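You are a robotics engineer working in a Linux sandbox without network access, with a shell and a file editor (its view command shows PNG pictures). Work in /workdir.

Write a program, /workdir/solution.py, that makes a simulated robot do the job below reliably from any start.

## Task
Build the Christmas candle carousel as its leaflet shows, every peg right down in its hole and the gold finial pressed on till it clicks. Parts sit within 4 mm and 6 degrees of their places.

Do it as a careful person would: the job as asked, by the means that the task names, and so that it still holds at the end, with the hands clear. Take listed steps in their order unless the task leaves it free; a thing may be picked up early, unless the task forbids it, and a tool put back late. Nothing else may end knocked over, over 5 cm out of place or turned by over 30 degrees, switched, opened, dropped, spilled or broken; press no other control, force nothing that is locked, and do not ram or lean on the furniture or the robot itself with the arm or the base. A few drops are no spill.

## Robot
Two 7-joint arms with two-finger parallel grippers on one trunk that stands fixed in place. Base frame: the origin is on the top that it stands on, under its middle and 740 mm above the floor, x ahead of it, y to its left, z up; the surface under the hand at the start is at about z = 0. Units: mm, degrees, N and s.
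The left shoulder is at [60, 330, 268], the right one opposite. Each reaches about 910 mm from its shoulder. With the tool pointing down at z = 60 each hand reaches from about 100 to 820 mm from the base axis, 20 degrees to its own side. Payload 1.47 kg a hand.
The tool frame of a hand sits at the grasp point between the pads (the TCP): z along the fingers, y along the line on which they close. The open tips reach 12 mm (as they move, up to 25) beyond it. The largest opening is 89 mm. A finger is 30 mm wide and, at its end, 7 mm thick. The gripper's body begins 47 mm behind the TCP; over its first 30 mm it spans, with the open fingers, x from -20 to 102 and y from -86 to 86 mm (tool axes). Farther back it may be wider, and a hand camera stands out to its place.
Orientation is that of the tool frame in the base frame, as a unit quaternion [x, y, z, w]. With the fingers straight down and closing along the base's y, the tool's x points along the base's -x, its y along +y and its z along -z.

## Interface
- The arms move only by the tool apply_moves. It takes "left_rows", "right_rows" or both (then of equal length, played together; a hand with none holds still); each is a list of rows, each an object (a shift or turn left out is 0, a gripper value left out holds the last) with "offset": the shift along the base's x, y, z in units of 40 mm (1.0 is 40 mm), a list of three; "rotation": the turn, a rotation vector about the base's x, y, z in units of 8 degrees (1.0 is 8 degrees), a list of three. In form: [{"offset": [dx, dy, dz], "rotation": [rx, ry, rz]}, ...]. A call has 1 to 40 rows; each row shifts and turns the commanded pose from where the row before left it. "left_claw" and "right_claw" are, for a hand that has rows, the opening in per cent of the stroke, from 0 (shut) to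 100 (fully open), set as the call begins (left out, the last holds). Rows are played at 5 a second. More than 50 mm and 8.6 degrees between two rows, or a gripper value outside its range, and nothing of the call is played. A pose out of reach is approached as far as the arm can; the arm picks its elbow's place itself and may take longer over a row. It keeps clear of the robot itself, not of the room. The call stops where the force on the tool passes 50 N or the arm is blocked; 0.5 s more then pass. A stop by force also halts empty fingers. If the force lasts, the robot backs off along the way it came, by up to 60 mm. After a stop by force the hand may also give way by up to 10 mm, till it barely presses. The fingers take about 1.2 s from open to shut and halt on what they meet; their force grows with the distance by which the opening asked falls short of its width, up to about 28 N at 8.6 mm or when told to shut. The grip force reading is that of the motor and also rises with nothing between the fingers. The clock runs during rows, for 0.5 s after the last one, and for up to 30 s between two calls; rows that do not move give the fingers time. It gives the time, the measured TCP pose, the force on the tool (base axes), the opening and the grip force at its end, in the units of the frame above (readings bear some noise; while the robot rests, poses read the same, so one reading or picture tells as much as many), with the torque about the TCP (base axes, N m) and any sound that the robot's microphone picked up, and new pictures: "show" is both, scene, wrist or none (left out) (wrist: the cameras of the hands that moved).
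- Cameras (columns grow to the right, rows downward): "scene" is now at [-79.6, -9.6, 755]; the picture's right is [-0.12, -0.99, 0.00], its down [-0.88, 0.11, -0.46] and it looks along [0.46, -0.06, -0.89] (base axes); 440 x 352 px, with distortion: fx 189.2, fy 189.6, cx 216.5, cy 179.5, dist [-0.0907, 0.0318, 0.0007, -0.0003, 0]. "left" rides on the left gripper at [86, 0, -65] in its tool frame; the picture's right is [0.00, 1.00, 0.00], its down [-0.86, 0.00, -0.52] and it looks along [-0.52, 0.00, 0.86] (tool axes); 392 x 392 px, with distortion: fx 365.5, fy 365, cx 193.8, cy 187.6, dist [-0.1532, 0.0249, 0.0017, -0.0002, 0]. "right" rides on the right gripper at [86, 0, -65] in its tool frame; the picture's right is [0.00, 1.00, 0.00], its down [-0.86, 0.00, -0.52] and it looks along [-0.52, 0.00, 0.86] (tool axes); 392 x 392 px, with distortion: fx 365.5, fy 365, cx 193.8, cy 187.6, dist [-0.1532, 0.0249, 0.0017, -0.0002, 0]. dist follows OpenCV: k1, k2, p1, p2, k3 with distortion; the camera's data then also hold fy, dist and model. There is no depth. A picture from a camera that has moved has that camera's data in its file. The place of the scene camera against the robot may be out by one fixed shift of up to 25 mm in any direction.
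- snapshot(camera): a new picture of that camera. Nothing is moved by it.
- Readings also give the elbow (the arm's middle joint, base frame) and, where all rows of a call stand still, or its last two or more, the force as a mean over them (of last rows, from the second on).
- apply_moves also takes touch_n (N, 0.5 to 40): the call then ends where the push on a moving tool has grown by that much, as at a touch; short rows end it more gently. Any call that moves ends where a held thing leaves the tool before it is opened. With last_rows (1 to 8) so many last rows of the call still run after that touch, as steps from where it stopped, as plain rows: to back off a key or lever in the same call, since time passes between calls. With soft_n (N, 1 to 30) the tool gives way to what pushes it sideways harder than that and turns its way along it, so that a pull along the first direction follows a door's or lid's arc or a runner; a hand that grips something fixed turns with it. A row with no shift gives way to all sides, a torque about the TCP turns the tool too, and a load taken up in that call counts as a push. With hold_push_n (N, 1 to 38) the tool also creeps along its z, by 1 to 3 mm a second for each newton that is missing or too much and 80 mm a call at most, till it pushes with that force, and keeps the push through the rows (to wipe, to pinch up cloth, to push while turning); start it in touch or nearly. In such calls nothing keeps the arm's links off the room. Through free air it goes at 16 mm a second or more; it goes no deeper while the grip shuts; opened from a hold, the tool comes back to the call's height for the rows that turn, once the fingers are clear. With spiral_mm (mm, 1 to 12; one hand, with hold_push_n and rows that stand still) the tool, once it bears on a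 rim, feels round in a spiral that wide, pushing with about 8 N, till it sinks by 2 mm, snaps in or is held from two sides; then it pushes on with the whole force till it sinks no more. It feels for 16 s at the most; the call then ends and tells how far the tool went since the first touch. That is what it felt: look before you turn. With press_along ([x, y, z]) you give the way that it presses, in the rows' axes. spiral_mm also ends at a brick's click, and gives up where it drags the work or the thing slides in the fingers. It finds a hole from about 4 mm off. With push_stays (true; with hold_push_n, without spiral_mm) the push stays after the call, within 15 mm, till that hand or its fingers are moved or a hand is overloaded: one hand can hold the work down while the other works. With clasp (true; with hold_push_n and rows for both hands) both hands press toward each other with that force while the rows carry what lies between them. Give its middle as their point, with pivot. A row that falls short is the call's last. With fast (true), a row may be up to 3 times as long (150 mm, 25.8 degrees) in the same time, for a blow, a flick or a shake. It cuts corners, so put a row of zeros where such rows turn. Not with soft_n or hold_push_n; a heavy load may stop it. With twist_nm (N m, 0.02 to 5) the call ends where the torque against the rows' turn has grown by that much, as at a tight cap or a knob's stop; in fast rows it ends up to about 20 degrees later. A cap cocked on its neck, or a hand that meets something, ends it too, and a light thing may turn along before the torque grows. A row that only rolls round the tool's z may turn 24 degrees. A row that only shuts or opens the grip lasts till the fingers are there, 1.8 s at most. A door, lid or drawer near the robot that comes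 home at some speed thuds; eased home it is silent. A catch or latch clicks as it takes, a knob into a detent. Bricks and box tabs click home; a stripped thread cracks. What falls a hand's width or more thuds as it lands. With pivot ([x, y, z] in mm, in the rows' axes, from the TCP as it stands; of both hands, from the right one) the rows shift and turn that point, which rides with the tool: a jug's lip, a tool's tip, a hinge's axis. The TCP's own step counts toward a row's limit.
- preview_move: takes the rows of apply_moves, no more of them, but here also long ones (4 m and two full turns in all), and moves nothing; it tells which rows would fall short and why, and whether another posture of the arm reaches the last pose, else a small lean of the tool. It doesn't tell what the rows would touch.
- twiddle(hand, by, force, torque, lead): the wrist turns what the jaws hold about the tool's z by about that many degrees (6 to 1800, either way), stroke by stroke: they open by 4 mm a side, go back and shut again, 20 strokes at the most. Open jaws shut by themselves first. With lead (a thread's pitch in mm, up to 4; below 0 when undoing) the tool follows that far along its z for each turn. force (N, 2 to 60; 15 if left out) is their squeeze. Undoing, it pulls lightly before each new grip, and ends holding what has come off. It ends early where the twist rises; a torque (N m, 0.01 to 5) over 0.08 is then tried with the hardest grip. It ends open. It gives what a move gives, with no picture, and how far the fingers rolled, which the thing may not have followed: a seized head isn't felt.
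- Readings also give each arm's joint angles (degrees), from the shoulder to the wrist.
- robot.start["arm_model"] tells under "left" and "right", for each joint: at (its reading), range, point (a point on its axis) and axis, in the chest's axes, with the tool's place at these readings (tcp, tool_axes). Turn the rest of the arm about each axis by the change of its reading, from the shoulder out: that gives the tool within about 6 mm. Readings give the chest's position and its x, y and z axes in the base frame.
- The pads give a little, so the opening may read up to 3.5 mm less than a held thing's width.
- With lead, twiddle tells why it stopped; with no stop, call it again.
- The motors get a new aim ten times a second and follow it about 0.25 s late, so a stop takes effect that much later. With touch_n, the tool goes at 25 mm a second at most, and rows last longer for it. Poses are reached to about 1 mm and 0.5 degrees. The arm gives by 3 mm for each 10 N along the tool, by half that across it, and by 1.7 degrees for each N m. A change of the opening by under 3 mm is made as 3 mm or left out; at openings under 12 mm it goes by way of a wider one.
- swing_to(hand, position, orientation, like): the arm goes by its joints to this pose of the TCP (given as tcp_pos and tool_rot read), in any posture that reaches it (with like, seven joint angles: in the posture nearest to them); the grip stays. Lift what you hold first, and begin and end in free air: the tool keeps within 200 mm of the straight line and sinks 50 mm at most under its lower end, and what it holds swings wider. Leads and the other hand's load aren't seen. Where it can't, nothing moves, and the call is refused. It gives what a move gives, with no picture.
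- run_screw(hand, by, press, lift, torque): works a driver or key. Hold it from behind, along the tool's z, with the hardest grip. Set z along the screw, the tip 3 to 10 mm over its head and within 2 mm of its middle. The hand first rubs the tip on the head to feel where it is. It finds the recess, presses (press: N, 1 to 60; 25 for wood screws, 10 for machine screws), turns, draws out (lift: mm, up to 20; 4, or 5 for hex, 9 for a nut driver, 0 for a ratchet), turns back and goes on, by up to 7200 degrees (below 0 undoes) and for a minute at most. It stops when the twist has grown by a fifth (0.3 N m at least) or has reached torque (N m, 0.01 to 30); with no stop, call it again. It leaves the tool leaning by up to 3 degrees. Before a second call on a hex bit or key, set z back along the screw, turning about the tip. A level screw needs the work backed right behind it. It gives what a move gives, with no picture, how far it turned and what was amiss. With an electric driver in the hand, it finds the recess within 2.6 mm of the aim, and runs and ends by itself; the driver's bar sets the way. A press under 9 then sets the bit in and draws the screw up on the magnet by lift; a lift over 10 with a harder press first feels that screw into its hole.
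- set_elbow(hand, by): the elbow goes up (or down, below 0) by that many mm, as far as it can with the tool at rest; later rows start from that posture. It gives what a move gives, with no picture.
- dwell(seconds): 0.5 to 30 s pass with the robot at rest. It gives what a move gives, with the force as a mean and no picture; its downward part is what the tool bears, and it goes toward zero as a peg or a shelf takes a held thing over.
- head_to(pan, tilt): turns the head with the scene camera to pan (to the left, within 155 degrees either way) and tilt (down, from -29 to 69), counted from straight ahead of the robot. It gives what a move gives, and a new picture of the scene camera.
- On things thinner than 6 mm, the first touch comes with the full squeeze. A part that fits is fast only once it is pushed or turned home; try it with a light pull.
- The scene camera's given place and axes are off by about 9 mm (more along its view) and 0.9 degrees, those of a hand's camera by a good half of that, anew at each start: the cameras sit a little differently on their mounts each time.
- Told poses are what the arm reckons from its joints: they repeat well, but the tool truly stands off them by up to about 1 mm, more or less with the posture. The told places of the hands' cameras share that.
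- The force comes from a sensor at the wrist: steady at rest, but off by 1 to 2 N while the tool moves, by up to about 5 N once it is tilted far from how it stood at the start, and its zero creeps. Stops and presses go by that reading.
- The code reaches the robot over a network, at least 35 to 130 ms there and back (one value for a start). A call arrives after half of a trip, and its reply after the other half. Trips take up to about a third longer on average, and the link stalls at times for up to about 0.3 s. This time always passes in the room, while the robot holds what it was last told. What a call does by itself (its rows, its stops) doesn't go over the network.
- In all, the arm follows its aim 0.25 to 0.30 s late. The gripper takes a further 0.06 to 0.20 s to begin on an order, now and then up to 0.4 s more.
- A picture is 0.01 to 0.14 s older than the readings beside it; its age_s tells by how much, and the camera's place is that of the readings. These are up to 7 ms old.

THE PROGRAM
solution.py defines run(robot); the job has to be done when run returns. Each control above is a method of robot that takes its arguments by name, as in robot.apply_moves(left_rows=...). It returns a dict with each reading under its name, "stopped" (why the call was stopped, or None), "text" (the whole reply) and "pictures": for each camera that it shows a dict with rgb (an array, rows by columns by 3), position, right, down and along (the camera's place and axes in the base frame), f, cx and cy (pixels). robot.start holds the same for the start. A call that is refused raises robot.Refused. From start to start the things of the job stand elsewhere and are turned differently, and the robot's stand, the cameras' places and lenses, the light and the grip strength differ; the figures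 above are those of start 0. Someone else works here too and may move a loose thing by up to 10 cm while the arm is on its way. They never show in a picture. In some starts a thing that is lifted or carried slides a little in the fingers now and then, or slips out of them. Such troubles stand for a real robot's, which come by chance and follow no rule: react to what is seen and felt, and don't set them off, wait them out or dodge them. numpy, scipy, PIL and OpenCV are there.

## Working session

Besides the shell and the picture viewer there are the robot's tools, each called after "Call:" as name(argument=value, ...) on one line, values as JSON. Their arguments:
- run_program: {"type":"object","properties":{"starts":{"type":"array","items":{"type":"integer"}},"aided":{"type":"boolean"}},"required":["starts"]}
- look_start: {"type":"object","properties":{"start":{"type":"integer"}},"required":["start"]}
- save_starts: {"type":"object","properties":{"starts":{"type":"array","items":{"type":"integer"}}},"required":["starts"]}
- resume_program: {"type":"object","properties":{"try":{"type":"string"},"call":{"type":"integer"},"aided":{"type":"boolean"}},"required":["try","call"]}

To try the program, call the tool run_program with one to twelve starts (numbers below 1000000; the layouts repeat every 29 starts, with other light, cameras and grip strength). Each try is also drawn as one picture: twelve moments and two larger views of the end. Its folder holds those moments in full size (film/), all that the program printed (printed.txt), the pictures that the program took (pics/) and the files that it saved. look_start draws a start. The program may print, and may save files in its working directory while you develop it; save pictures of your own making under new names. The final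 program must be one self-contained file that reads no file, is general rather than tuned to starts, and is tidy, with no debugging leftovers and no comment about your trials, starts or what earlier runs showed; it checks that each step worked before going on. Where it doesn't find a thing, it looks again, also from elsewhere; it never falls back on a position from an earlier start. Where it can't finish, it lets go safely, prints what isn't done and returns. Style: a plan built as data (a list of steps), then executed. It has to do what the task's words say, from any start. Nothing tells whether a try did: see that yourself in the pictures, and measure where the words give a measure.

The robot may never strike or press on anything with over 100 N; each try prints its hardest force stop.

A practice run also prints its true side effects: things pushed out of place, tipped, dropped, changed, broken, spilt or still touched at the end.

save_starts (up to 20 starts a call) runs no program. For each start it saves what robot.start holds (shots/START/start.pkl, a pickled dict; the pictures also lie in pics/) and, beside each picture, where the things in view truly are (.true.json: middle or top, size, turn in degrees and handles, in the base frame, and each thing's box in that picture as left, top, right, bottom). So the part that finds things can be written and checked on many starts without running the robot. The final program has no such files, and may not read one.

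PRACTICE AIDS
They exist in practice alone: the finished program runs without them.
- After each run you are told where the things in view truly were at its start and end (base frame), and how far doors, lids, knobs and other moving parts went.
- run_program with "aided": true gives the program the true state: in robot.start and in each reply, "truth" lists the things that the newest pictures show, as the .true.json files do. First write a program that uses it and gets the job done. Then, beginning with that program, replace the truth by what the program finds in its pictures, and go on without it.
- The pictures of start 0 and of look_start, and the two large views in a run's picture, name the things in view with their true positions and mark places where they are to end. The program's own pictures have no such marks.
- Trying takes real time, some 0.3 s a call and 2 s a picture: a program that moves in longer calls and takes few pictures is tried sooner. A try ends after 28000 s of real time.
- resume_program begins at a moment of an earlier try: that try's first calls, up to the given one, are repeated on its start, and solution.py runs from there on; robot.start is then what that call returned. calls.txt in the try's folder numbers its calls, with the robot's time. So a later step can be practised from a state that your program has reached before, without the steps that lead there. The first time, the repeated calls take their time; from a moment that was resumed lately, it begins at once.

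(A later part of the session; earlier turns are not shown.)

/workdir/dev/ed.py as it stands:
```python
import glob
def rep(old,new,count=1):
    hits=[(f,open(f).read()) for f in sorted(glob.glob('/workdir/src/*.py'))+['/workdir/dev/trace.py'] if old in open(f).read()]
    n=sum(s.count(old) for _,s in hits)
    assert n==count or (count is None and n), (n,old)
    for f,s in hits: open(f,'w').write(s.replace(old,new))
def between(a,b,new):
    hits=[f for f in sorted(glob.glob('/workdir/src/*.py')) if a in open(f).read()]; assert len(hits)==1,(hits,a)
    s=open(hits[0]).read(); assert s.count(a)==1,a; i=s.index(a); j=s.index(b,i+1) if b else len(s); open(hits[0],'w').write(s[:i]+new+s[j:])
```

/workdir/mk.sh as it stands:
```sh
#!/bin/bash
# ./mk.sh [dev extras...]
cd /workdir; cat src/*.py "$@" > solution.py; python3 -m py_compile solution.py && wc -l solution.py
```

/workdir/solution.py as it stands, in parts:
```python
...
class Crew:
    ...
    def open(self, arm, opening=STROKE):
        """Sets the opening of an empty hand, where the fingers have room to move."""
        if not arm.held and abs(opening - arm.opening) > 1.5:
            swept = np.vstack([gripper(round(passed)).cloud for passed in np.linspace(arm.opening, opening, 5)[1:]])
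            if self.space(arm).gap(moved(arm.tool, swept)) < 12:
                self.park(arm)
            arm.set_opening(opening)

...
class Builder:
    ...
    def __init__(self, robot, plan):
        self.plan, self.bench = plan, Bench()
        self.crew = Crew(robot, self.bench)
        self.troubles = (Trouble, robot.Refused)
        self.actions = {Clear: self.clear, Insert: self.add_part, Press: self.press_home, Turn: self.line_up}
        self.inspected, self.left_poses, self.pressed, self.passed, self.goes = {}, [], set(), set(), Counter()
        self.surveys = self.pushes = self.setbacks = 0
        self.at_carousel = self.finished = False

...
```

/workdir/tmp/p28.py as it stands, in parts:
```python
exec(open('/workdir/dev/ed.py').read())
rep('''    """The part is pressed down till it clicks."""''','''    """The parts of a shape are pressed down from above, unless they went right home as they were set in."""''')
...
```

Call:
run_program(starts=[307,327,386,406,367,323,388,366,335,120])

```text
start 307: the program ran to its end; ended at 1459 s after 1425 calls; force stops 0; side effects: none; picture: runs/033_start307/film.png
truly, at the start (base frame, mm): carousel base middle [321.0, -129.0, 21.0], turned -87.0 degrees; round turntable middle [145.0, 57.0, 17.0], turned -180.0 degrees; toadstool middle [214.0, -399.0, 25.0], turned 119.0 degrees; fir tree middle [476.0, -150.0, 32.0], turned -122.0 degrees; fir tree middle [158.0, -146.0, 32.0], turned 161.0 degrees; turned pillar middle [260.0, -282.0, 79.0], turned -88.0 degrees; turned pillar middle [330.0, -280.0, 79.0], turned -88.0 degrees; turned pillar middle [400.0, -278.0, 79.0], turned -88.0 degrees; candle middle [391.0, -330.0, 46.0], turned -88.0 degrees; candle middle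 [441.0, -329.0, 46.0], turned -88.0 degrees; candle middle [491.0, -327.0, 46.0], turned -88.0 degrees; three-cornered crown middle [480.0, -489.0, 13.0], turned -174.0 degrees; long spindle middle [470.0, -276.0, 95.0], turned -88.0 degrees; fan hub middle [276.0, 226.0, 12.0], turned -58.0 degrees; fan vane middle [399.0, 378.0, 8.0], turned 11.0 degrees; fan vane middle [430.0, 240.0, 28.0], turned 4.0 degrees
truly, at the end (base frame, mm): carousel base middle [321.0, -129.0, 21.0], turned -87.0 degrees; round turntable middle [320.0, -129.0, 47.0], turned 153.0 degrees; toadstool middle [284.0, -131.0, 57.0], turned 123.0 degrees; turned pillar middle [278.0, -63.0, 84.0], turned -87.0 degrees; turned pillar middle [285.0, -198.0, 84.0], turned -88.0 degrees; turned pillar middle [399.0, -125.0, 84.0], turned -86.0 degrees; candle middle [235.0, -133.0, 51.0], turned -87.0 degrees; candle middle [360.0, -52.0, 51.0], turned -87.0 degrees; candle middle [368.0, -201.0, 51.0], turned -57.0 degrees; three-cornered crown middle [312.0, -146.0, 154.0], turned 153.0 degrees; fan hub middle [321.0, -128.0, 202.0], turned -87.0 degrees; fan vane middle [324.0, -196.0, 215.0], turned -87.0 degrees; fan vane middle [382.0, -159.0, 214.0], turned -27.0 degrees; fan vane middle [264.0, -165.0, 215.0], turned -147.0 degrees; fan vane middle [318.0, -60.0, 214.0], turned 93.0 degrees; fan vane middle [378.0, -91.0, 214.0], turned 33.0 degrees
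the carousel is built

start 327: the program ran to its end; ended at 1460 s after 1507 calls; force stops 0; side effects: none; picture: runs/033_start327/film.png
truly, at the start (base frame, mm): carousel base middle [326.0, -85.0, 21.0], turned -93.0 degrees; round turntable middle [246.0, 112.0, 17.0], turned 137.0 degrees; toadstool middle [500.0, -140.0, 25.0], turned 81.0 degrees; fir tree middle [485.0, -72.0, 32.0], turned -104.0 degrees; fir tree middle [140.0, -214.0, 32.0], turned 40.0 degrees; turned pillar middle [280.0, -244.0, 79.0], turned -87.0 degrees; turned pillar middle [350.0, -241.0, 79.0], turned -87.0 degrees; turned pillar middle [420.0, -237.0, 79.0], turned -87.0 degrees; candle middle [413.0, -290.0, 46.0], turned -87.0 degrees; candle middle [462.0, -287.0, 46.0], turned -87.0 degrees; candle middle [512.0, -285.0, 46.0], turned -87.0 degrees; three-cornered crown middle [285.0, -488.0, 13.0], turned -122.0 degrees; long spindle middle [490.0, -234.0, 95.0], turned -87.0 degrees; fan hub middle [196.0, 416.0, 12.0], turned 154.0 degrees; fan vane middle [472.0, 412.0, 8.0], turned -98.0 degrees; fan vane middle [80.0, 171.0, 8.0], turned -179.0 degrees
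truly, at the end (base frame, mm): carousel base middle [326.0, -85.0, 21.0], turned -93.0 degrees; round turntable middle [326.0, -85.0, 47.0], turned 146.0 degrees; toadstool middle [289.0, -82.0, 57.0], turned 75.0 degrees; fir tree middle [347.0, -55.0, 64.0], turned -93.0 degrees; turned pillar middle [289.0, -16.0, 84.0], turned -93.0 degrees; turned pillar middle [283.0, -151.0, 84.0], turned -92.0 degrees; turned pillar middle [404.0, -89.0, 84.0], turned -94.0 degrees; candle middle [372.0, -12.0, 51.0], turned -77.0 degrees; candle middle [240.0, -81.0, 51.0], turned -62.0 degrees; candle middle [365.0, -161.0, 51.0], turned -48.0 degrees; three-cornered crown middle [345.0, -85.0, 154.0], turned -93.0 degrees; long spindle middle [325.0, -85.0, 135.0], turned -94.0 degrees; fan hub middle [325.0, -84.0, 202.0], turned -152.0 degrees; fan vane middle [322.0, -152.0, 215.0], turned -92.0 degrees; fan vane middle [268.0, -48.0, 214.0], turned 148.0 degrees; fan vane middle [383.0, -121.0, 215.0], turned -32.0 degrees
the carousel is built

start 386: the program ran to its end; ended at 1408 s after 1459 calls; force stops 0; side effects: none; picture: runs/033_start386/film.png
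truly, at the start (base frame, mm): carousel base middle [361.0, 158.0, 21.0], turned -91.0 degrees; round turntable middle [247.0, 346.0, 17.0], turned 73.0 degrees; toadstool middle [529.0, -113.0, 25.0], turned -67.0 degrees; fir tree middle [190.0, 160.0, 32.0], turned 90.0 degrees; fir tree middle [553.0, 8.0, 32.0], turned 84.0 degrees; turned pillar middle [212.0, -20.0, 79.0], turned -88.0 degrees; turned pillar middle [282.0, -18.0, 79.0], turned -88.0 degrees; turned pillar middle [352.0, -16.0, 79.0], turned -88.0 degrees; candle middle [344.0, -68.0, 46.0], turned -88.0 degrees; candle middle [394.0, -67.0, 46.0], turned -88.0 degrees; candle middle [444.0, -65.0, 46.0], turned -88.0 degrees; three-cornered crown middle [235.0, -232.0, 13.0], turned -100.0 degrees; long spindle middle [422.0, -14.0, 95.0], turned -88.0 degrees; fan hub middle [285.0, 582.0, 12.0], turned 157.0 degrees; fan vane middle [403.0, 694.0, 8.0], turned 13.0 degrees; fan vane middle [426.0, 574.0, 28.0], turned -178.0 degrees
truly, at the end (base frame, mm): carousel base middle [361.0, 158.0, 21.0], turned -91.0 degrees; round turntable middle [361.0, 158.0, 47.0], turned 29.0 degrees; toadstool middle [380.0, 190.0, 57.0], turned -69.0 degrees; fir tree middle [324.0, 159.0, 64.0], turned 93.0 degrees; fir tree middle [379.0, 126.0, 64.0], turned 81.0 degrees; turned pillar middle [322.0, 91.0, 84.0], turned -91.0 degrees; turned pillar middle [439.0, 157.0, 84.0], turned -91.0 degrees; turned pillar middle [323.0, 226.0, 84.0], turned -89.0 degrees; candle middle [403.0, 83.0, 51.0], turned -91.0 degrees; candle middle [276.0, 160.0, 51.0], turned -150.0 degrees; three-cornered crown middle [380.0, 158.0, 154.0], turned -91.0 degrees; long spindle middle [361.0, 159.0, 135.0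], turned -93.0 degrees; fan hub middle [361.0, 159.0, 202.0], turned 148.0 degrees; fan vane middle [363.0, 227.0, 214.0], turned 88.0 degrees; fan vane middle [303.0, 195.0, 214.0], turned 149.0 degrees; fan vane middle [301.0, 127.0, 215.0], turned -151.0 degrees
the carousel is built

start 406: the program ran to its end; ended at 1442 s after 1503 calls; force stops 0; side effects: none; picture: runs/033_start406/film.png
truly, at the start (base frame, mm): carousel base middle [311.0, -123.0, 21.0], turned -91.0 degrees; round turntable middle [184.0, 81.0, 17.0], turned -72.0 degrees; toadstool middle [146.0, -92.0, 25.0], turned -112.0 degrees; fir tree middle [177.0, -278.0, 32.0], turned -31.0 degrees; fir tree middle [577.0, -220.0, 32.0], turned 21.0 degrees; turned pillar middle [252.0, -271.0, 79.0], turned -89.0 degrees; turned pillar middle [322.0, -269.0, 79.0], turned -89.0 degrees; turned pillar middle [392.0, -267.0, 79.0], turned -89.0 degrees; candle middle [383.0, -320.0, 46.0], turned -89.0 degrees; candle middle [433.0, -319.0, 46.0], turned -89.0 degrees; candle middle [483.0, -317.0, 46.0], turned -89.0 degrees; three-cornered crown middle [519.0, -474.0, 13.0], turned 149.0 degrees; long spindle middle [462.0, -266.0, 95.0], turned -89.0 degrees; fan hub middle [255.0, 213.0, 12.0], turned 169.0 degrees; fan vane middle [314.0, 371.0, 8.0], turned -107.0 degrees; fan vane middle [419.0, 239.0, 28.0], turned 0.0 degrees
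truly, at the end (base frame, mm): carousel base middle [311.0, -123.0, 21.0], turned -91.0 degrees; round turntable middle [310.0, -123.0, 47.0], turned -89.0 degrees; fir tree middle [273.0, -123.0, 64.0], turned 57.0 degrees; turned pillar middle [273.0, -55.0, 84.0], turned -89.0 degrees; turned pillar middle [271.0, -190.0, 84.0], turned -93.0 degrees; candle middle [355.0, -49.0, 51.0], turned -61.0 degrees; candle middle [225.0, -122.0, 51.0], turned 15.0 degrees; three-cornered crown middle [300.0, -140.0, 154.0], turned 149.0 degrees; fan hub middle [311.0, -122.0, 202.0], turned 150.0 degrees; fan vane middle [252.0, -156.0, 215.0], turned -150.0 degrees; fan vane middle [312.0, -54.0, 214.0], turned 90.0 degrees; fan vane middle [370.0, -156.0, 214.0], turned -30.0 degrees; fan vane middle [252.0, -87.0, 215.0], turned 150.0 degrees; fan vane middle [370.0, -88.0, 214.0], turned 30.0 degrees; fan vane middle [310.0, -190.0, 214.0], turned -90.0 degrees; finial middle [311.0, -122.0, 236.0], turned 75.0 degrees
the carousel is built

start 367: the program ran to its end; ended at 1592 s after 1488 calls; force stops 0; side effects: none; picture: runs/033_start367/film.png
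truly, at the start (base frame, mm): carousel base middle [361.0, -175.0, 21.0], turned -85.0 degrees; round turntable middle [138.0, -11.0, 17.0], turned 162.0 degrees; fir tree middle [165.0, -121.0, 32.0], turned -71.0 degrees; turned pillar middle [276.0, -368.0, 79.0], turned -90.0 degrees; turned pillar middle [346.0, -368.0, 79.0], turned -90.0 degrees; turned pillar middle [416.0, -368.0, 79.0], turned -90.0 degrees; candle middle [407.0, -420.0, 46.0], turned -90.0 degrees; candle middle [457.0, -420.0, 46.0], turned -90.0 degrees; candle middle [507.0, -419.0, 46.0], turned -90.0 degrees; three-cornered crown middle [361.0, -592.0, 13.0], turned -62.0 degrees; long spindle middle [486.0, -367.0, 95.0], turned -90.0 degrees; fan hub middle [103.0, 205.0, 12.0], turned -138.0 degrees; fan vane middle [398.0, 251.0, 28.0], turned -2.0 degrees; fan vane middle [396.0, 198.0, 28.0], turned -2.0 degrees; fan vane middle [394.0, 144.0, 28.0], turned -2.0 degrees; fan vane middle [275.0, 328.0, 8.0], turned 151.0 degrees
truly, at the end (base frame, mm): carousel base middle [361.0, -175.0, 21.0], turned -84.0 degrees; round turntable middle [361.0, -175.0, 47.0], turned 154.0 degrees; toadstool middle [324.0, -178.0, 57.0], turned 37.0 degrees; fir tree middle [377.0, -142.0, 64.0], turned -66.0 degrees; turned pillar middle [315.0, -112.0, 84.0], turned -85.0 degrees; turned pillar middle [328.0, -246.0, 84.0], turned -84.0 degrees; turned pillar middle [438.0, -167.0, 84.0], turned -84.0 degrees; candle middle [396.0, -97.0, 51.0], turned -85.0 degrees; candle middle [275.0, -184.0, 51.0], turned -54.0 degrees; three-cornered crown middle [380.0, -173.0, 154.0], turned -84.0 degrees; long spindle middle [361.0, -174.0, 135.0], turned -87.0 degrees; fan hub middle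 [361.0, -174.0, 202.0], turned -145.0 degrees; fan vane middle [305.0, -213.0, 215.0], turned -145.0 degrees; fan vane middle [355.0, -106.0, 214.0], turned 95.0 degrees; fan vane middle [417.0, -135.0, 214.0], turned 35.0 degrees; fan vane middle [366.0, -242.0, 215.0], turned -85.0 degrees
the carousel is built

start 323: the program ran to its end; ended at 1577 s after 1574 calls; force stops 0; side effects: none; picture: runs/033_start323/film.png
truly, at the start (base frame, mm): carousel base middle [335.0, 187.0, 21.0], turned -94.0 degrees; round turntable middle [266.0, 384.0, 17.0], turned -83.0 degrees; toadstool middle [167.0, -45.0, 25.0], turned -18.0 degrees; fir tree middle [184.0, 143.0, 32.0], turned 96.0 degrees; fir tree middle [157.0, 28.0, 32.0], turned -161.0 degrees; turned pillar middle [257.0, -29.0, 79.0], turned -80.0 degrees; turned pillar middle [326.0, -17.0, 79.0], turned -80.0 degrees; turned pillar middle [394.0, -4.0, 79.0], turned -80.0 degrees; candle middle [394.0, -57.0, 46.0], turned -80.0 degrees; candle middle [443.0, -49.0, 46.0], turned -80.0 degrees; candle middle [492.0, -40.0, 46.0], turned -80.0 degrees; three-cornered crown middle [370.0, -250.0, 13.0], turned -140.0 degrees; long spindle middle [463.0, 8.0, 95.0], turned -80.0 degrees; fan hub middle [293.0, 492.0, 12.0], turned 175.0 degrees; fan vane middle [255.0, 587.0, 8.0], turned 134.0 degrees; fan vane middle [506.0, 667.0, 8.0], turned -32.0 degrees
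truly, at the end (base frame, mm): carousel base middle [335.0, 187.0, 21.0], turned -94.0 degrees; round turntable middle [335.0, 187.0, 47.0], turned -94.0 degrees; fir tree middle [351.0, 153.0, 64.0], turned 86.0 degrees; fir tree middle [299.0, 190.0, 64.0], turned -163.0 degrees; turned pillar middle [413.0, 181.0, 84.0], turned -78.0 degrees; turned pillar middle [291.0, 122.0, 84.0], turned -79.0 degrees; turned pillar middle [301.0, 257.0, 84.0], turned -79.0 degrees; candle middle [249.0, 193.0, 51.0], turned -79.0 degrees; candle middle [373.0, 109.0, 51.0], turned -79.0 degrees; three-cornered crown middle [355.0, 186.0, 154.0], turned -94.0 degrees; long spindle middle [335.0, 188.0, 135.0], turned -78.0 degrees; fan hub middle [336.0, 189.0, 202.0], turned 146.0 degrees; fan vane middle [280.0, 227.0, 214.0], turned 146.0 degrees; fan vane middle [392.0, 150.0, 215.0], turned -34.0 degrees; fan vane middle [397.0, 219.0, 214.0], turned 26.0 degrees; fan vane middle [331.0, 121.0, 215.0], turned -94.0 degrees
the carousel is built

start 388: the program ran to its end; ended at 1594 s after 1541 calls; force stops 0; side effects: none; picture: runs/033_start388/film.png
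truly, at the start (base frame, mm): carousel base middle [349.0, 159.0, 21.0], turned -88.0 degrees; round turntable middle [54.0, 601.0, 17.0], turned -74.0 degrees; toadstool middle [222.0, -153.0, 25.0], turned -53.0 degrees; fir tree middle [151.0, 204.0, 32.0], turned 175.0 degrees; fir tree middle [569.0, -71.0, 32.0], turned 70.0 degrees; turned pillar middle [209.0, -11.0, 79.0], turned -93.0 degrees; turned pillar middle [279.0, -15.0, 79.0], turned -93.0 degrees; turned pillar middle [349.0, -18.0, 79.0], turned -93.0 degrees; candle middle [337.0, -70.0, 46.0], turned -93.0 degrees; candle middle [387.0, -72.0, 46.0], turned -93.0 degrees; candle middle [437.0, -75.0, 46.0], turned -93.0 degrees; three-cornered crown middle [389.0, -250.0, 13.0], turned 50.0 degrees; long spindle middle [419.0, -22.0, 95.0], turned -93.0 degrees; fan vane middle [521.0, 675.0, 8.0], turned -39.0 degrees; fan vane middle [427.0, 528.0, 28.0], turned 2.0 degrees; fan vane middle [428.0, 474.0, 28.0], turned 2.0 degrees
truly, at the end (base frame, mm): carousel base middle [349.0, 159.0, 21.0], turned -88.0 degrees; round turntable middle [349.0, 159.0, 47.0], turned -86.0 degrees; toadstool middle [365.0, 192.0, 57.0], turned -50.0 degrees; fir tree middle [370.0, 128.0, 64.0], turned -161.0 degrees; fir tree middle [312.0, 156.0, 64.0], turned 70.0 degrees; turned pillar middle [313.0, 90.0, 84.0], turned -89.0 degrees; turned pillar middle [427.0, 162.0, 84.0], turned -89.0 degrees; turned pillar middle [307.0, 225.0, 84.0], turned -87.0 degrees; candle middle [395.0, 87.0, 51.0], turned -87.0 degrees; candle middle [263.0, 156.0, 51.0], turned -132.0 degrees; three-cornered crown middle [339.0, 175.0, 154.0], turned 32.0 degrees; long spindle middle [350.0, 160.0, 135.0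], turned -90.0 degrees; fan hub middle [350.0, 160.0, 202.0], turned 92.0 degrees; fan vane middle [290.0, 192.0, 214.0], turned 152.0 degrees; fan vane middle [410.0, 129.0, 214.0], turned -28.0 degrees; fan vane middle [408.0, 197.0, 214.0], turned 32.0 degrees
the right arm found no free way
the carousel is built

start 366: the program ran to its end; ended at 1628 s after 1609 calls; force stops 0; side effects: none; picture: runs/033_start366/film.png
truly, at the start (base frame, mm): carousel base middle [312.0, 31.0, 21.0], turned -81.0 degrees; round turntable middle [83.0, 179.0, 17.0], turned -164.0 degrees; toadstool middle [541.0, -106.0, 25.0], turned 122.0 degrees; fir tree middle [293.0, -271.0, 32.0], turned -118.0 degrees; fir tree middle [166.0, -122.0, 32.0], turned 143.0 degrees; turned pillar middle [270.0, -132.0, 79.0], turned -90.0 degrees; turned pillar middle [340.0, -132.0, 79.0], turned -90.0 degrees; turned pillar middle [410.0, -132.0, 79.0], turned -90.0 degrees; candle middle [400.0, -184.0, 46.0], turned -90.0 degrees; candle middle [450.0, -185.0, 46.0], turned -90.0 degrees; candle middle [500.0, -185.0, 46.0], turned -90.0 degrees; three-cornered crown middle [251.0, -421.0, 13.0], turned 96.0 degrees; long spindle middle [480.0, -133.0, 95.0], turned -90.0 degrees; fan hub middle [190.0, 410.0, 12.0], turned -79.0 degrees; fan vane middle [383.0, 517.0, 13.0], turned -37.0 degrees; fan vane middle [300.0, 225.0, 8.0], turned -120.0 degrees
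truly, at the end (base frame, mm): carousel base middle [312.0, 31.0, 21.0], turned -81.0 degrees; round turntable middle [312.0, 31.0, 47.0], turned 158.0 degrees; toadstool middle [335.0, 2.0, 57.0], turned 116.0 degrees; fir tree middle [275.0, 25.0, 64.0], turned -123.0 degrees; fir tree middle [325.0, 65.0, 64.0], turned 144.0 degrees; turned pillar middle [283.0, -41.0, 84.0], turned -95.0 degrees; turned pillar middle [263.0, 92.0, 84.0], turned -83.0 degrees; candle middle [227.0, 18.0, 51.0], turned -96.0 degrees; candle middle [343.0, 111.0, 51.0], turned -81.0 degrees; three-cornered crown middle [300.0, 46.0, 154.0], turned 39.0 degrees; long spindle middle [312.0, 31.0, 135.0], turned -96.0 degrees; fan hub middle [312.0, 32.0, 202.0], turned -81.0 degrees; fan vane middle [302.0, 99.0, 214.0], turned 99.0 degrees; fan vane middle [259.0, -11.0, 215.0], turned -141.0 degrees; fan vane middle [248.0, 56.0, 214.0], turned 159.0 degrees; fan vane middle [375.0, 7.0, 214.0], turned -21.0 degrees
the fingers didn't shut on the turntable
the turntable wasn't where it had been
the carousel is built

start 335: the program ran to its end; ended at 1530 s after 1548 calls; force stops 0; side effects: none; picture: runs/033_start335/film.png
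truly, at the start (base frame, mm): carousel base middle [335.0, -132.0, 21.0], turned -85.0 degrees; round turntable middle [138.0, 95.0, 17.0], turned 24.0 degrees; fir tree middle [177.0, -241.0, 32.0], turned 145.0 degrees; turned pillar middle [250.0, -284.0, 79.0], turned -90.0 degrees; turned pillar middle [320.0, -284.0, 79.0], turned -90.0 degrees; turned pillar middle [390.0, -284.0, 79.0], turned -90.0 degrees; candle middle [380.0, -336.0, 46.0], turned -90.0 degrees; candle middle [430.0, -336.0, 46.0], turned -90.0 degrees; candle middle [480.0, -336.0, 46.0], turned -90.0 degrees; three-cornered crown middle [420.0, -479.0, 13.0], turned 7.0 degrees; long spindle middle [460.0, -284.0, 95.0], turned -90.0 degrees; fan hub middle [269.0, 133.0, 12.0], turned 130.0 degrees; fan vane middle [446.0, 412.0, 7.0], turned 35.0 degrees; fan vane middle [206.0, 328.0, 8.0], turned 131.0 degrees; fan vane middle [308.0, 243.0, 8.0], turned -106.0 degrees; fan vane middle [418.0, 195.0, 29.0], turned 144.0 degrees
truly, at the end (base frame, mm): carousel base middle [335.0, -132.0, 21.0], turned -85.0 degrees; round turntable middle [335.0, -131.0, 47.0], turned 36.0 degrees; toadstool middle [298.0, -136.0, 57.0], turned 81.0 degrees; fir tree middle [357.0, -161.0, 64.0], turned -32.0 degrees; turned pillar middle [290.0, -67.0, 84.0], turned -86.0 degrees; turned pillar middle [413.0, -125.0, 84.0], turned -86.0 degrees; turned pillar middle [301.0, -202.0, 84.0], turned -87.0 degrees; candle middle [249.0, -138.0, 51.0], turned -85.0 degrees; candle middle [384.0, -202.0, 51.0], turned -70.0 degrees; candle middle [371.0, -54.0, 51.0], turned -40.0 degrees; three-cornered crown middle [324.0, -115.0, 154.0], turned 35.0 degrees; fan hub middle [336.0, -129.0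, 202.0], turned 154.0 degrees; fan vane middle [392.0, -90.0, 213.0], turned 34.0 degrees; fan vane middle [274.0, -99.0, 214.0], turned 154.0 degrees; fan vane middle [341.0, -197.0, 215.0], turned -86.0 degrees; fan vane middle [397.0, -158.0, 215.0], turned -26.0 degrees
the carousel is built

start 120: the program ran to its end; ended at 1598 s after 1546 calls; force stops 0; side effects: none; picture: runs/033_start120/film.png
truly, at the start (base frame, mm): carousel base middle [335.0, 187.0, 21.0], turned -94.0 degrees; round turntable middle [266.0, 384.0, 17.0], turned -83.0 degrees; toadstool middle [167.0, -45.0, 25.0], turned -18.0 degrees; fir tree middle [184.0, 143.0, 32.0], turned 96.0 degrees; fir tree middle [157.0, 28.0, 32.0], turned -161.0 degrees; turned pillar middle [257.0, -29.0, 79.0], turned -80.0 degrees; turned pillar middle [326.0, -17.0, 79.0], turned -80.0 degrees; turned pillar middle [394.0, -4.0, 79.0], turned -80.0 degrees; candle middle [394.0, -57.0, 46.0], turned -80.0 degrees; candle middle [443.0, -49.0, 46.0], turned -80.0 degrees; candle middle [492.0, -40.0, 46.0], turned -80.0 degrees; three-cornered crown middle [370.0, -250.0, 13.0], turned -140.0 degrees; long spindle middle [463.0, 8.0, 95.0], turned -80.0 degrees; fan hub middle [293.0, 492.0, 12.0], turned 175.0 degrees; fan vane middle [255.0, 587.0, 8.0], turned 134.0 degrees; fan vane middle [506.0, 667.0, 8.0], turned -32.0 degrees
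truly, at the end (base frame, mm): carousel base middle [335.0, 187.0, 21.0], turned -94.0 degrees; round turntable middle [336.0, 187.0, 47.0], turned -94.0 degrees; fir tree middle [352.0, 154.0, 64.0], turned 88.0 degrees; fir tree middle [299.0, 190.0, 64.0], turned -165.0 degrees; turned pillar middle [413.0, 181.0, 84.0], turned -80.0 degrees; turned pillar middle [291.0, 122.0, 84.0], turned -79.0 degrees; turned pillar middle [301.0, 257.0, 84.0], turned -80.0 degrees; candle middle [250.0, 193.0, 51.0], turned -139.0 degrees; candle middle [372.0, 110.0, 51.0], turned -79.0 degrees; three-cornered crown middle [355.0, 185.0, 154.0], turned -94.0 degrees; long spindle middle [336.0, 187.0, 135.0], turned -80.0 degrees; fan hub middle [336.0, 187.0, 202.0], turned -154.0 degrees; fan vane middle [280.0, 225.0, 215.0], turned 146.0 degrees; fan vane middle [341.0, 255.0, 214.0], turned 86.0 degrees; fan vane middle [393.0, 149.0, 214.0], turned -34.0 degrees; fan vane middle [398.0, 217.0, 214.0], turned 26.0 degrees
the carousel is built
```

```bash
cd /workdir && cp -r src src_bak6; grep -E "TROUBLE|WRONG|FALLEN|CRASH|MISSING" runs/033*/log.txt | cut -c10-200; ./mk.sh; head -40 solution.py; grep -n "#" solution.py | cut -c1-150; grep -nE "open\(|pickle|truth|print\(|import " solution.py | cut -c1-120; python3 -m pyflakes solution.py 2>/dev/null | head
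```

```text
start366/log.txt:[52 135s] TROUBLE Trouble("the fingers didn't shut on the turntable") at ['advance', 'add_part', 'fit_in', 'take', 'get_hold', 'shut_on']
start366/log.txt:[67 171s] TROUBLE Trouble("the turntable wasn't where it had been") at ['advance', 'add_part', 'make_sure_of']
start388/log.txt:[74 190s] TROUBLE Trouble('the right arm found no free way') at ['advance', 'add_part', 'fit_in', 'take', 'get_hold', 'go']
2952 solution.py
"""Builds the candle carousel in the order of its leaflet.

Poses are 4x4 matrices in the base frame; lengths are in mm and angles in degrees.
"""
from collections import Counter
from contextlib import suppress
from dataclasses import dataclass
from functools import cached_property, lru_cache
from itertools import cycle, islice, product, takewhile

import cv2
import numpy as np
from scipy.optimize import least_squares
from scipy.spatial import ConvexHull, cKDTree
from scipy.spatial.transform import Rotation

HANDS = ("left", "right")
SIDE = {"left": 1.0, "right": -1.0}
UP = np.array([0.0, 0.0, 1.0])
inv = np.linalg.inv
norm = np.linalg.norm


# ---------------------------------------------------------------- poses

def pose(position=(0, 0, 0), axes=None):
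    result = np.eye(4)
    result[:3, 3] = position
    if axes is not None:
        result[:3, :3] = axes
    return result


def shift(x=0.0, y=0.0, z=0.0):
    return pose((x, y, z))


def turn(axis, degrees):
    i, j = {"x": (1, 2), "y": (2, 0), "z": (0, 1)}[axis]
    c, s = np.cos(np.radians(degrees)), np.sin(np.radians(degrees))
24:# ---------------------------------------------------------------- poses
108:# ---------------------------------------------------------------- shapes
313:# An arm's foot, with the berth that the robot's own control gives it.
333:# ---------------------------------------------------------------- the gripper, in its tool frame
388:# ---------------------------------------------------------------- the plan
460:# ---------------------------------------------------------------- pictures
729:# ---------------------------------------------------------------- finding things
731:# Ranges of log(red / green) and log(green / blue), counted from the mat's own.
1001:# ---------------------------------------------------------------- finding what has fallen, however it has landed
1108:# ---------------------------------------------------------------- what stands where
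1110:# How many there are of each, with those first that help to tell the later ones.
1113:# How far a part may shift and turn in its seat.
1336:            # Both ends look alike; a pillar that has toppled has its foot towards the place that it fell from.
1384:# ---------------------------------------------------------------- arm kinematics
1489:# ---------------------------------------------------------------- an arm
1495:# Balls that cover the links: link, place from the shoulder with all joints at zero, and radius.
1654:# ---------------------------------------------------------------- free room and ways through it
1826:# ---------------------------------------------------------------- grasps
1830:# Width between the pads, and the height on the upright part that they reach down to.
1833:# Heights on the axis of a lying part at which slanted pads may begin.
2083:# ---------------------------------------------------------------- both arms: getting about and looking
2305:# ---------------------------------------------------------------- from hand to hand
2376:# ---------------------------------------------------------------- seating a part
2379:# How far beside the measured place a part is tried, go by go.
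2381:# These are pressed down afterwards, from such a height. A wedged vane that was drawn back would take the hub along.
2452:                # The part has lifted its parent; both are set down again.
2515:# ---------------------------------------------------------------- building
2519:# Roll and pitch in which a vane may be laid down, with a cost. From the cheap ones it comes to rest with its peg down.
2522:# Where the fingertips press on a part, their opening, and the most force. They straddle the finial's spike.
2637:    # ------------------------------------------------------------ choosing
2703:    # ------------------------------------------------------------ looking again
2744:    # ------------------------------------------------------------ taking and laying down
2845:    # ------------------------------------------------------------ work on the carousel
5:from collections import Counter
6:from contextlib import suppress
7:from dataclasses import dataclass
8:from functools import cached_property, lru_cache
9:from itertools import cycle, islice, product, takewhile
11:import cv2
12:import numpy as np
13:from scipy.optimize import least_squares
14:from scipy.spatial import ConvexHull, cKDTree
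15:from scipy.spatial.transform import Rotation
2154:        self.open(arm)
2161:    def open(self, arm, opening=STROKE):
2253:        self.open(arm)
2269:        self.open(arm)
2368:            self.crew.open(self.taker, grasp.width + 10)
2433:        self.crew.open(arm.other)
2553:                print(trouble)
2763:        self.crew.open(arm, min(STROKE, grasp.width + 2 * transfer.take_clearance))
2933:        self.crew.open(arm, opening)
2952:    print("not done: " + ", ".join(undone) if undone else "the carousel is built")
```

View /workdir/runs/033_start120/film.png

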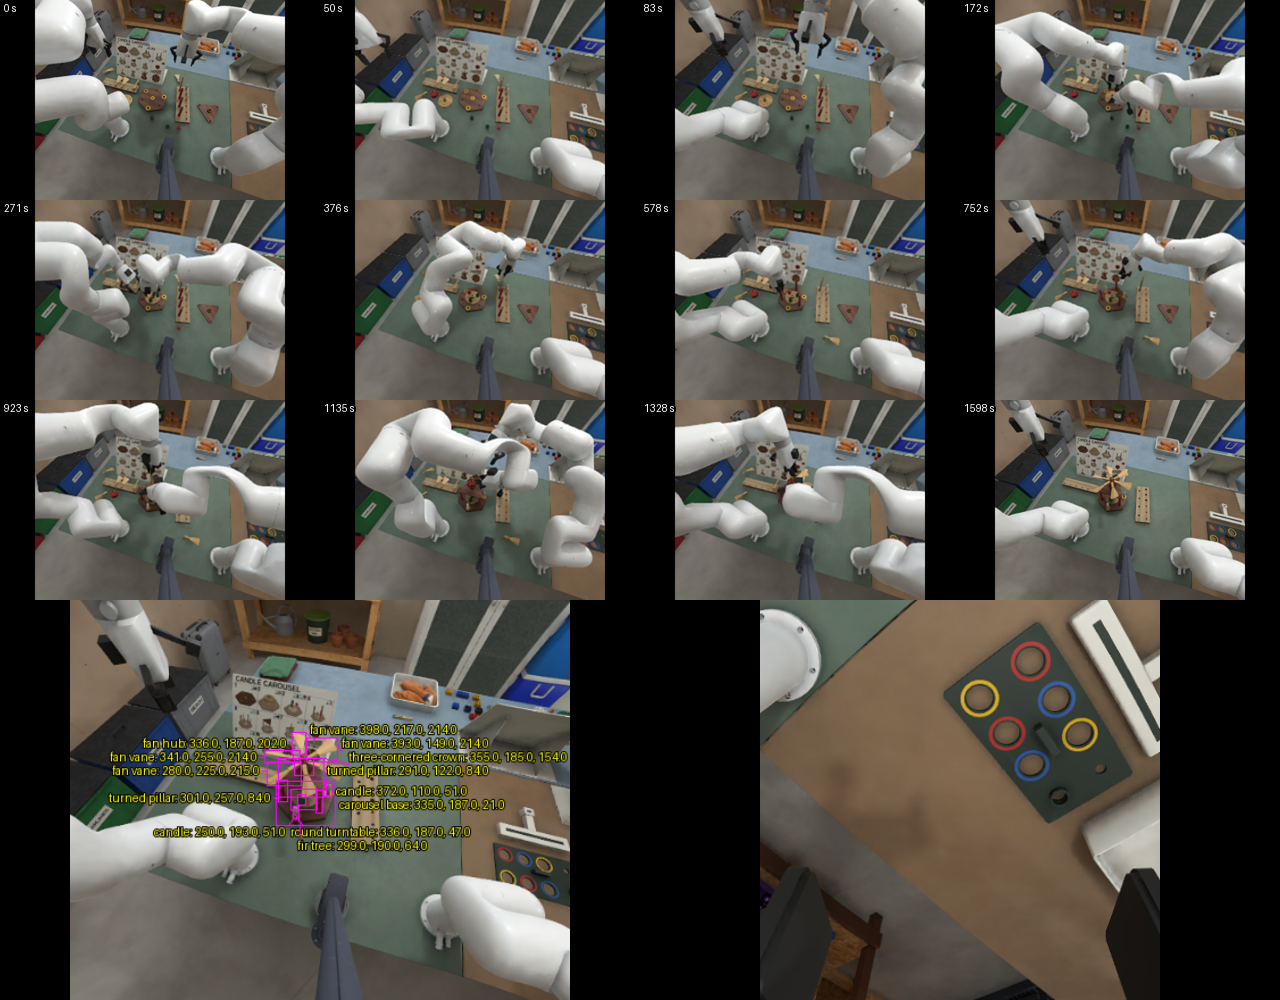

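```bash
cd /workdir && cat > tmp/p29.py <<'E'
exec(open('/workdir/dev/ed.py').read())
rep('''        self.troubles = (Trouble, robot.Refused)
''','''        # A fit that the pictures leave undetermined raises a ValueError.
        self.troubles = (Trouble, robot.Refused, ValueError)
''')
E
python3 tmp/p29.py; ./mk.sh; cp solution.py tmp/final_a.py; tail -8 solution.py
```

```text
2953 solution.py


def run(robot):
    builder = Builder(robot, PLAN)
    builder.build()
    builder.leave()
    undone = [str(step) for step in PLAN if builder.left_of(step)] + ["the last check"] * (not builder.finished)
    print("not done: " + ", ".join(undone) if undone else "the carousel is built")
```

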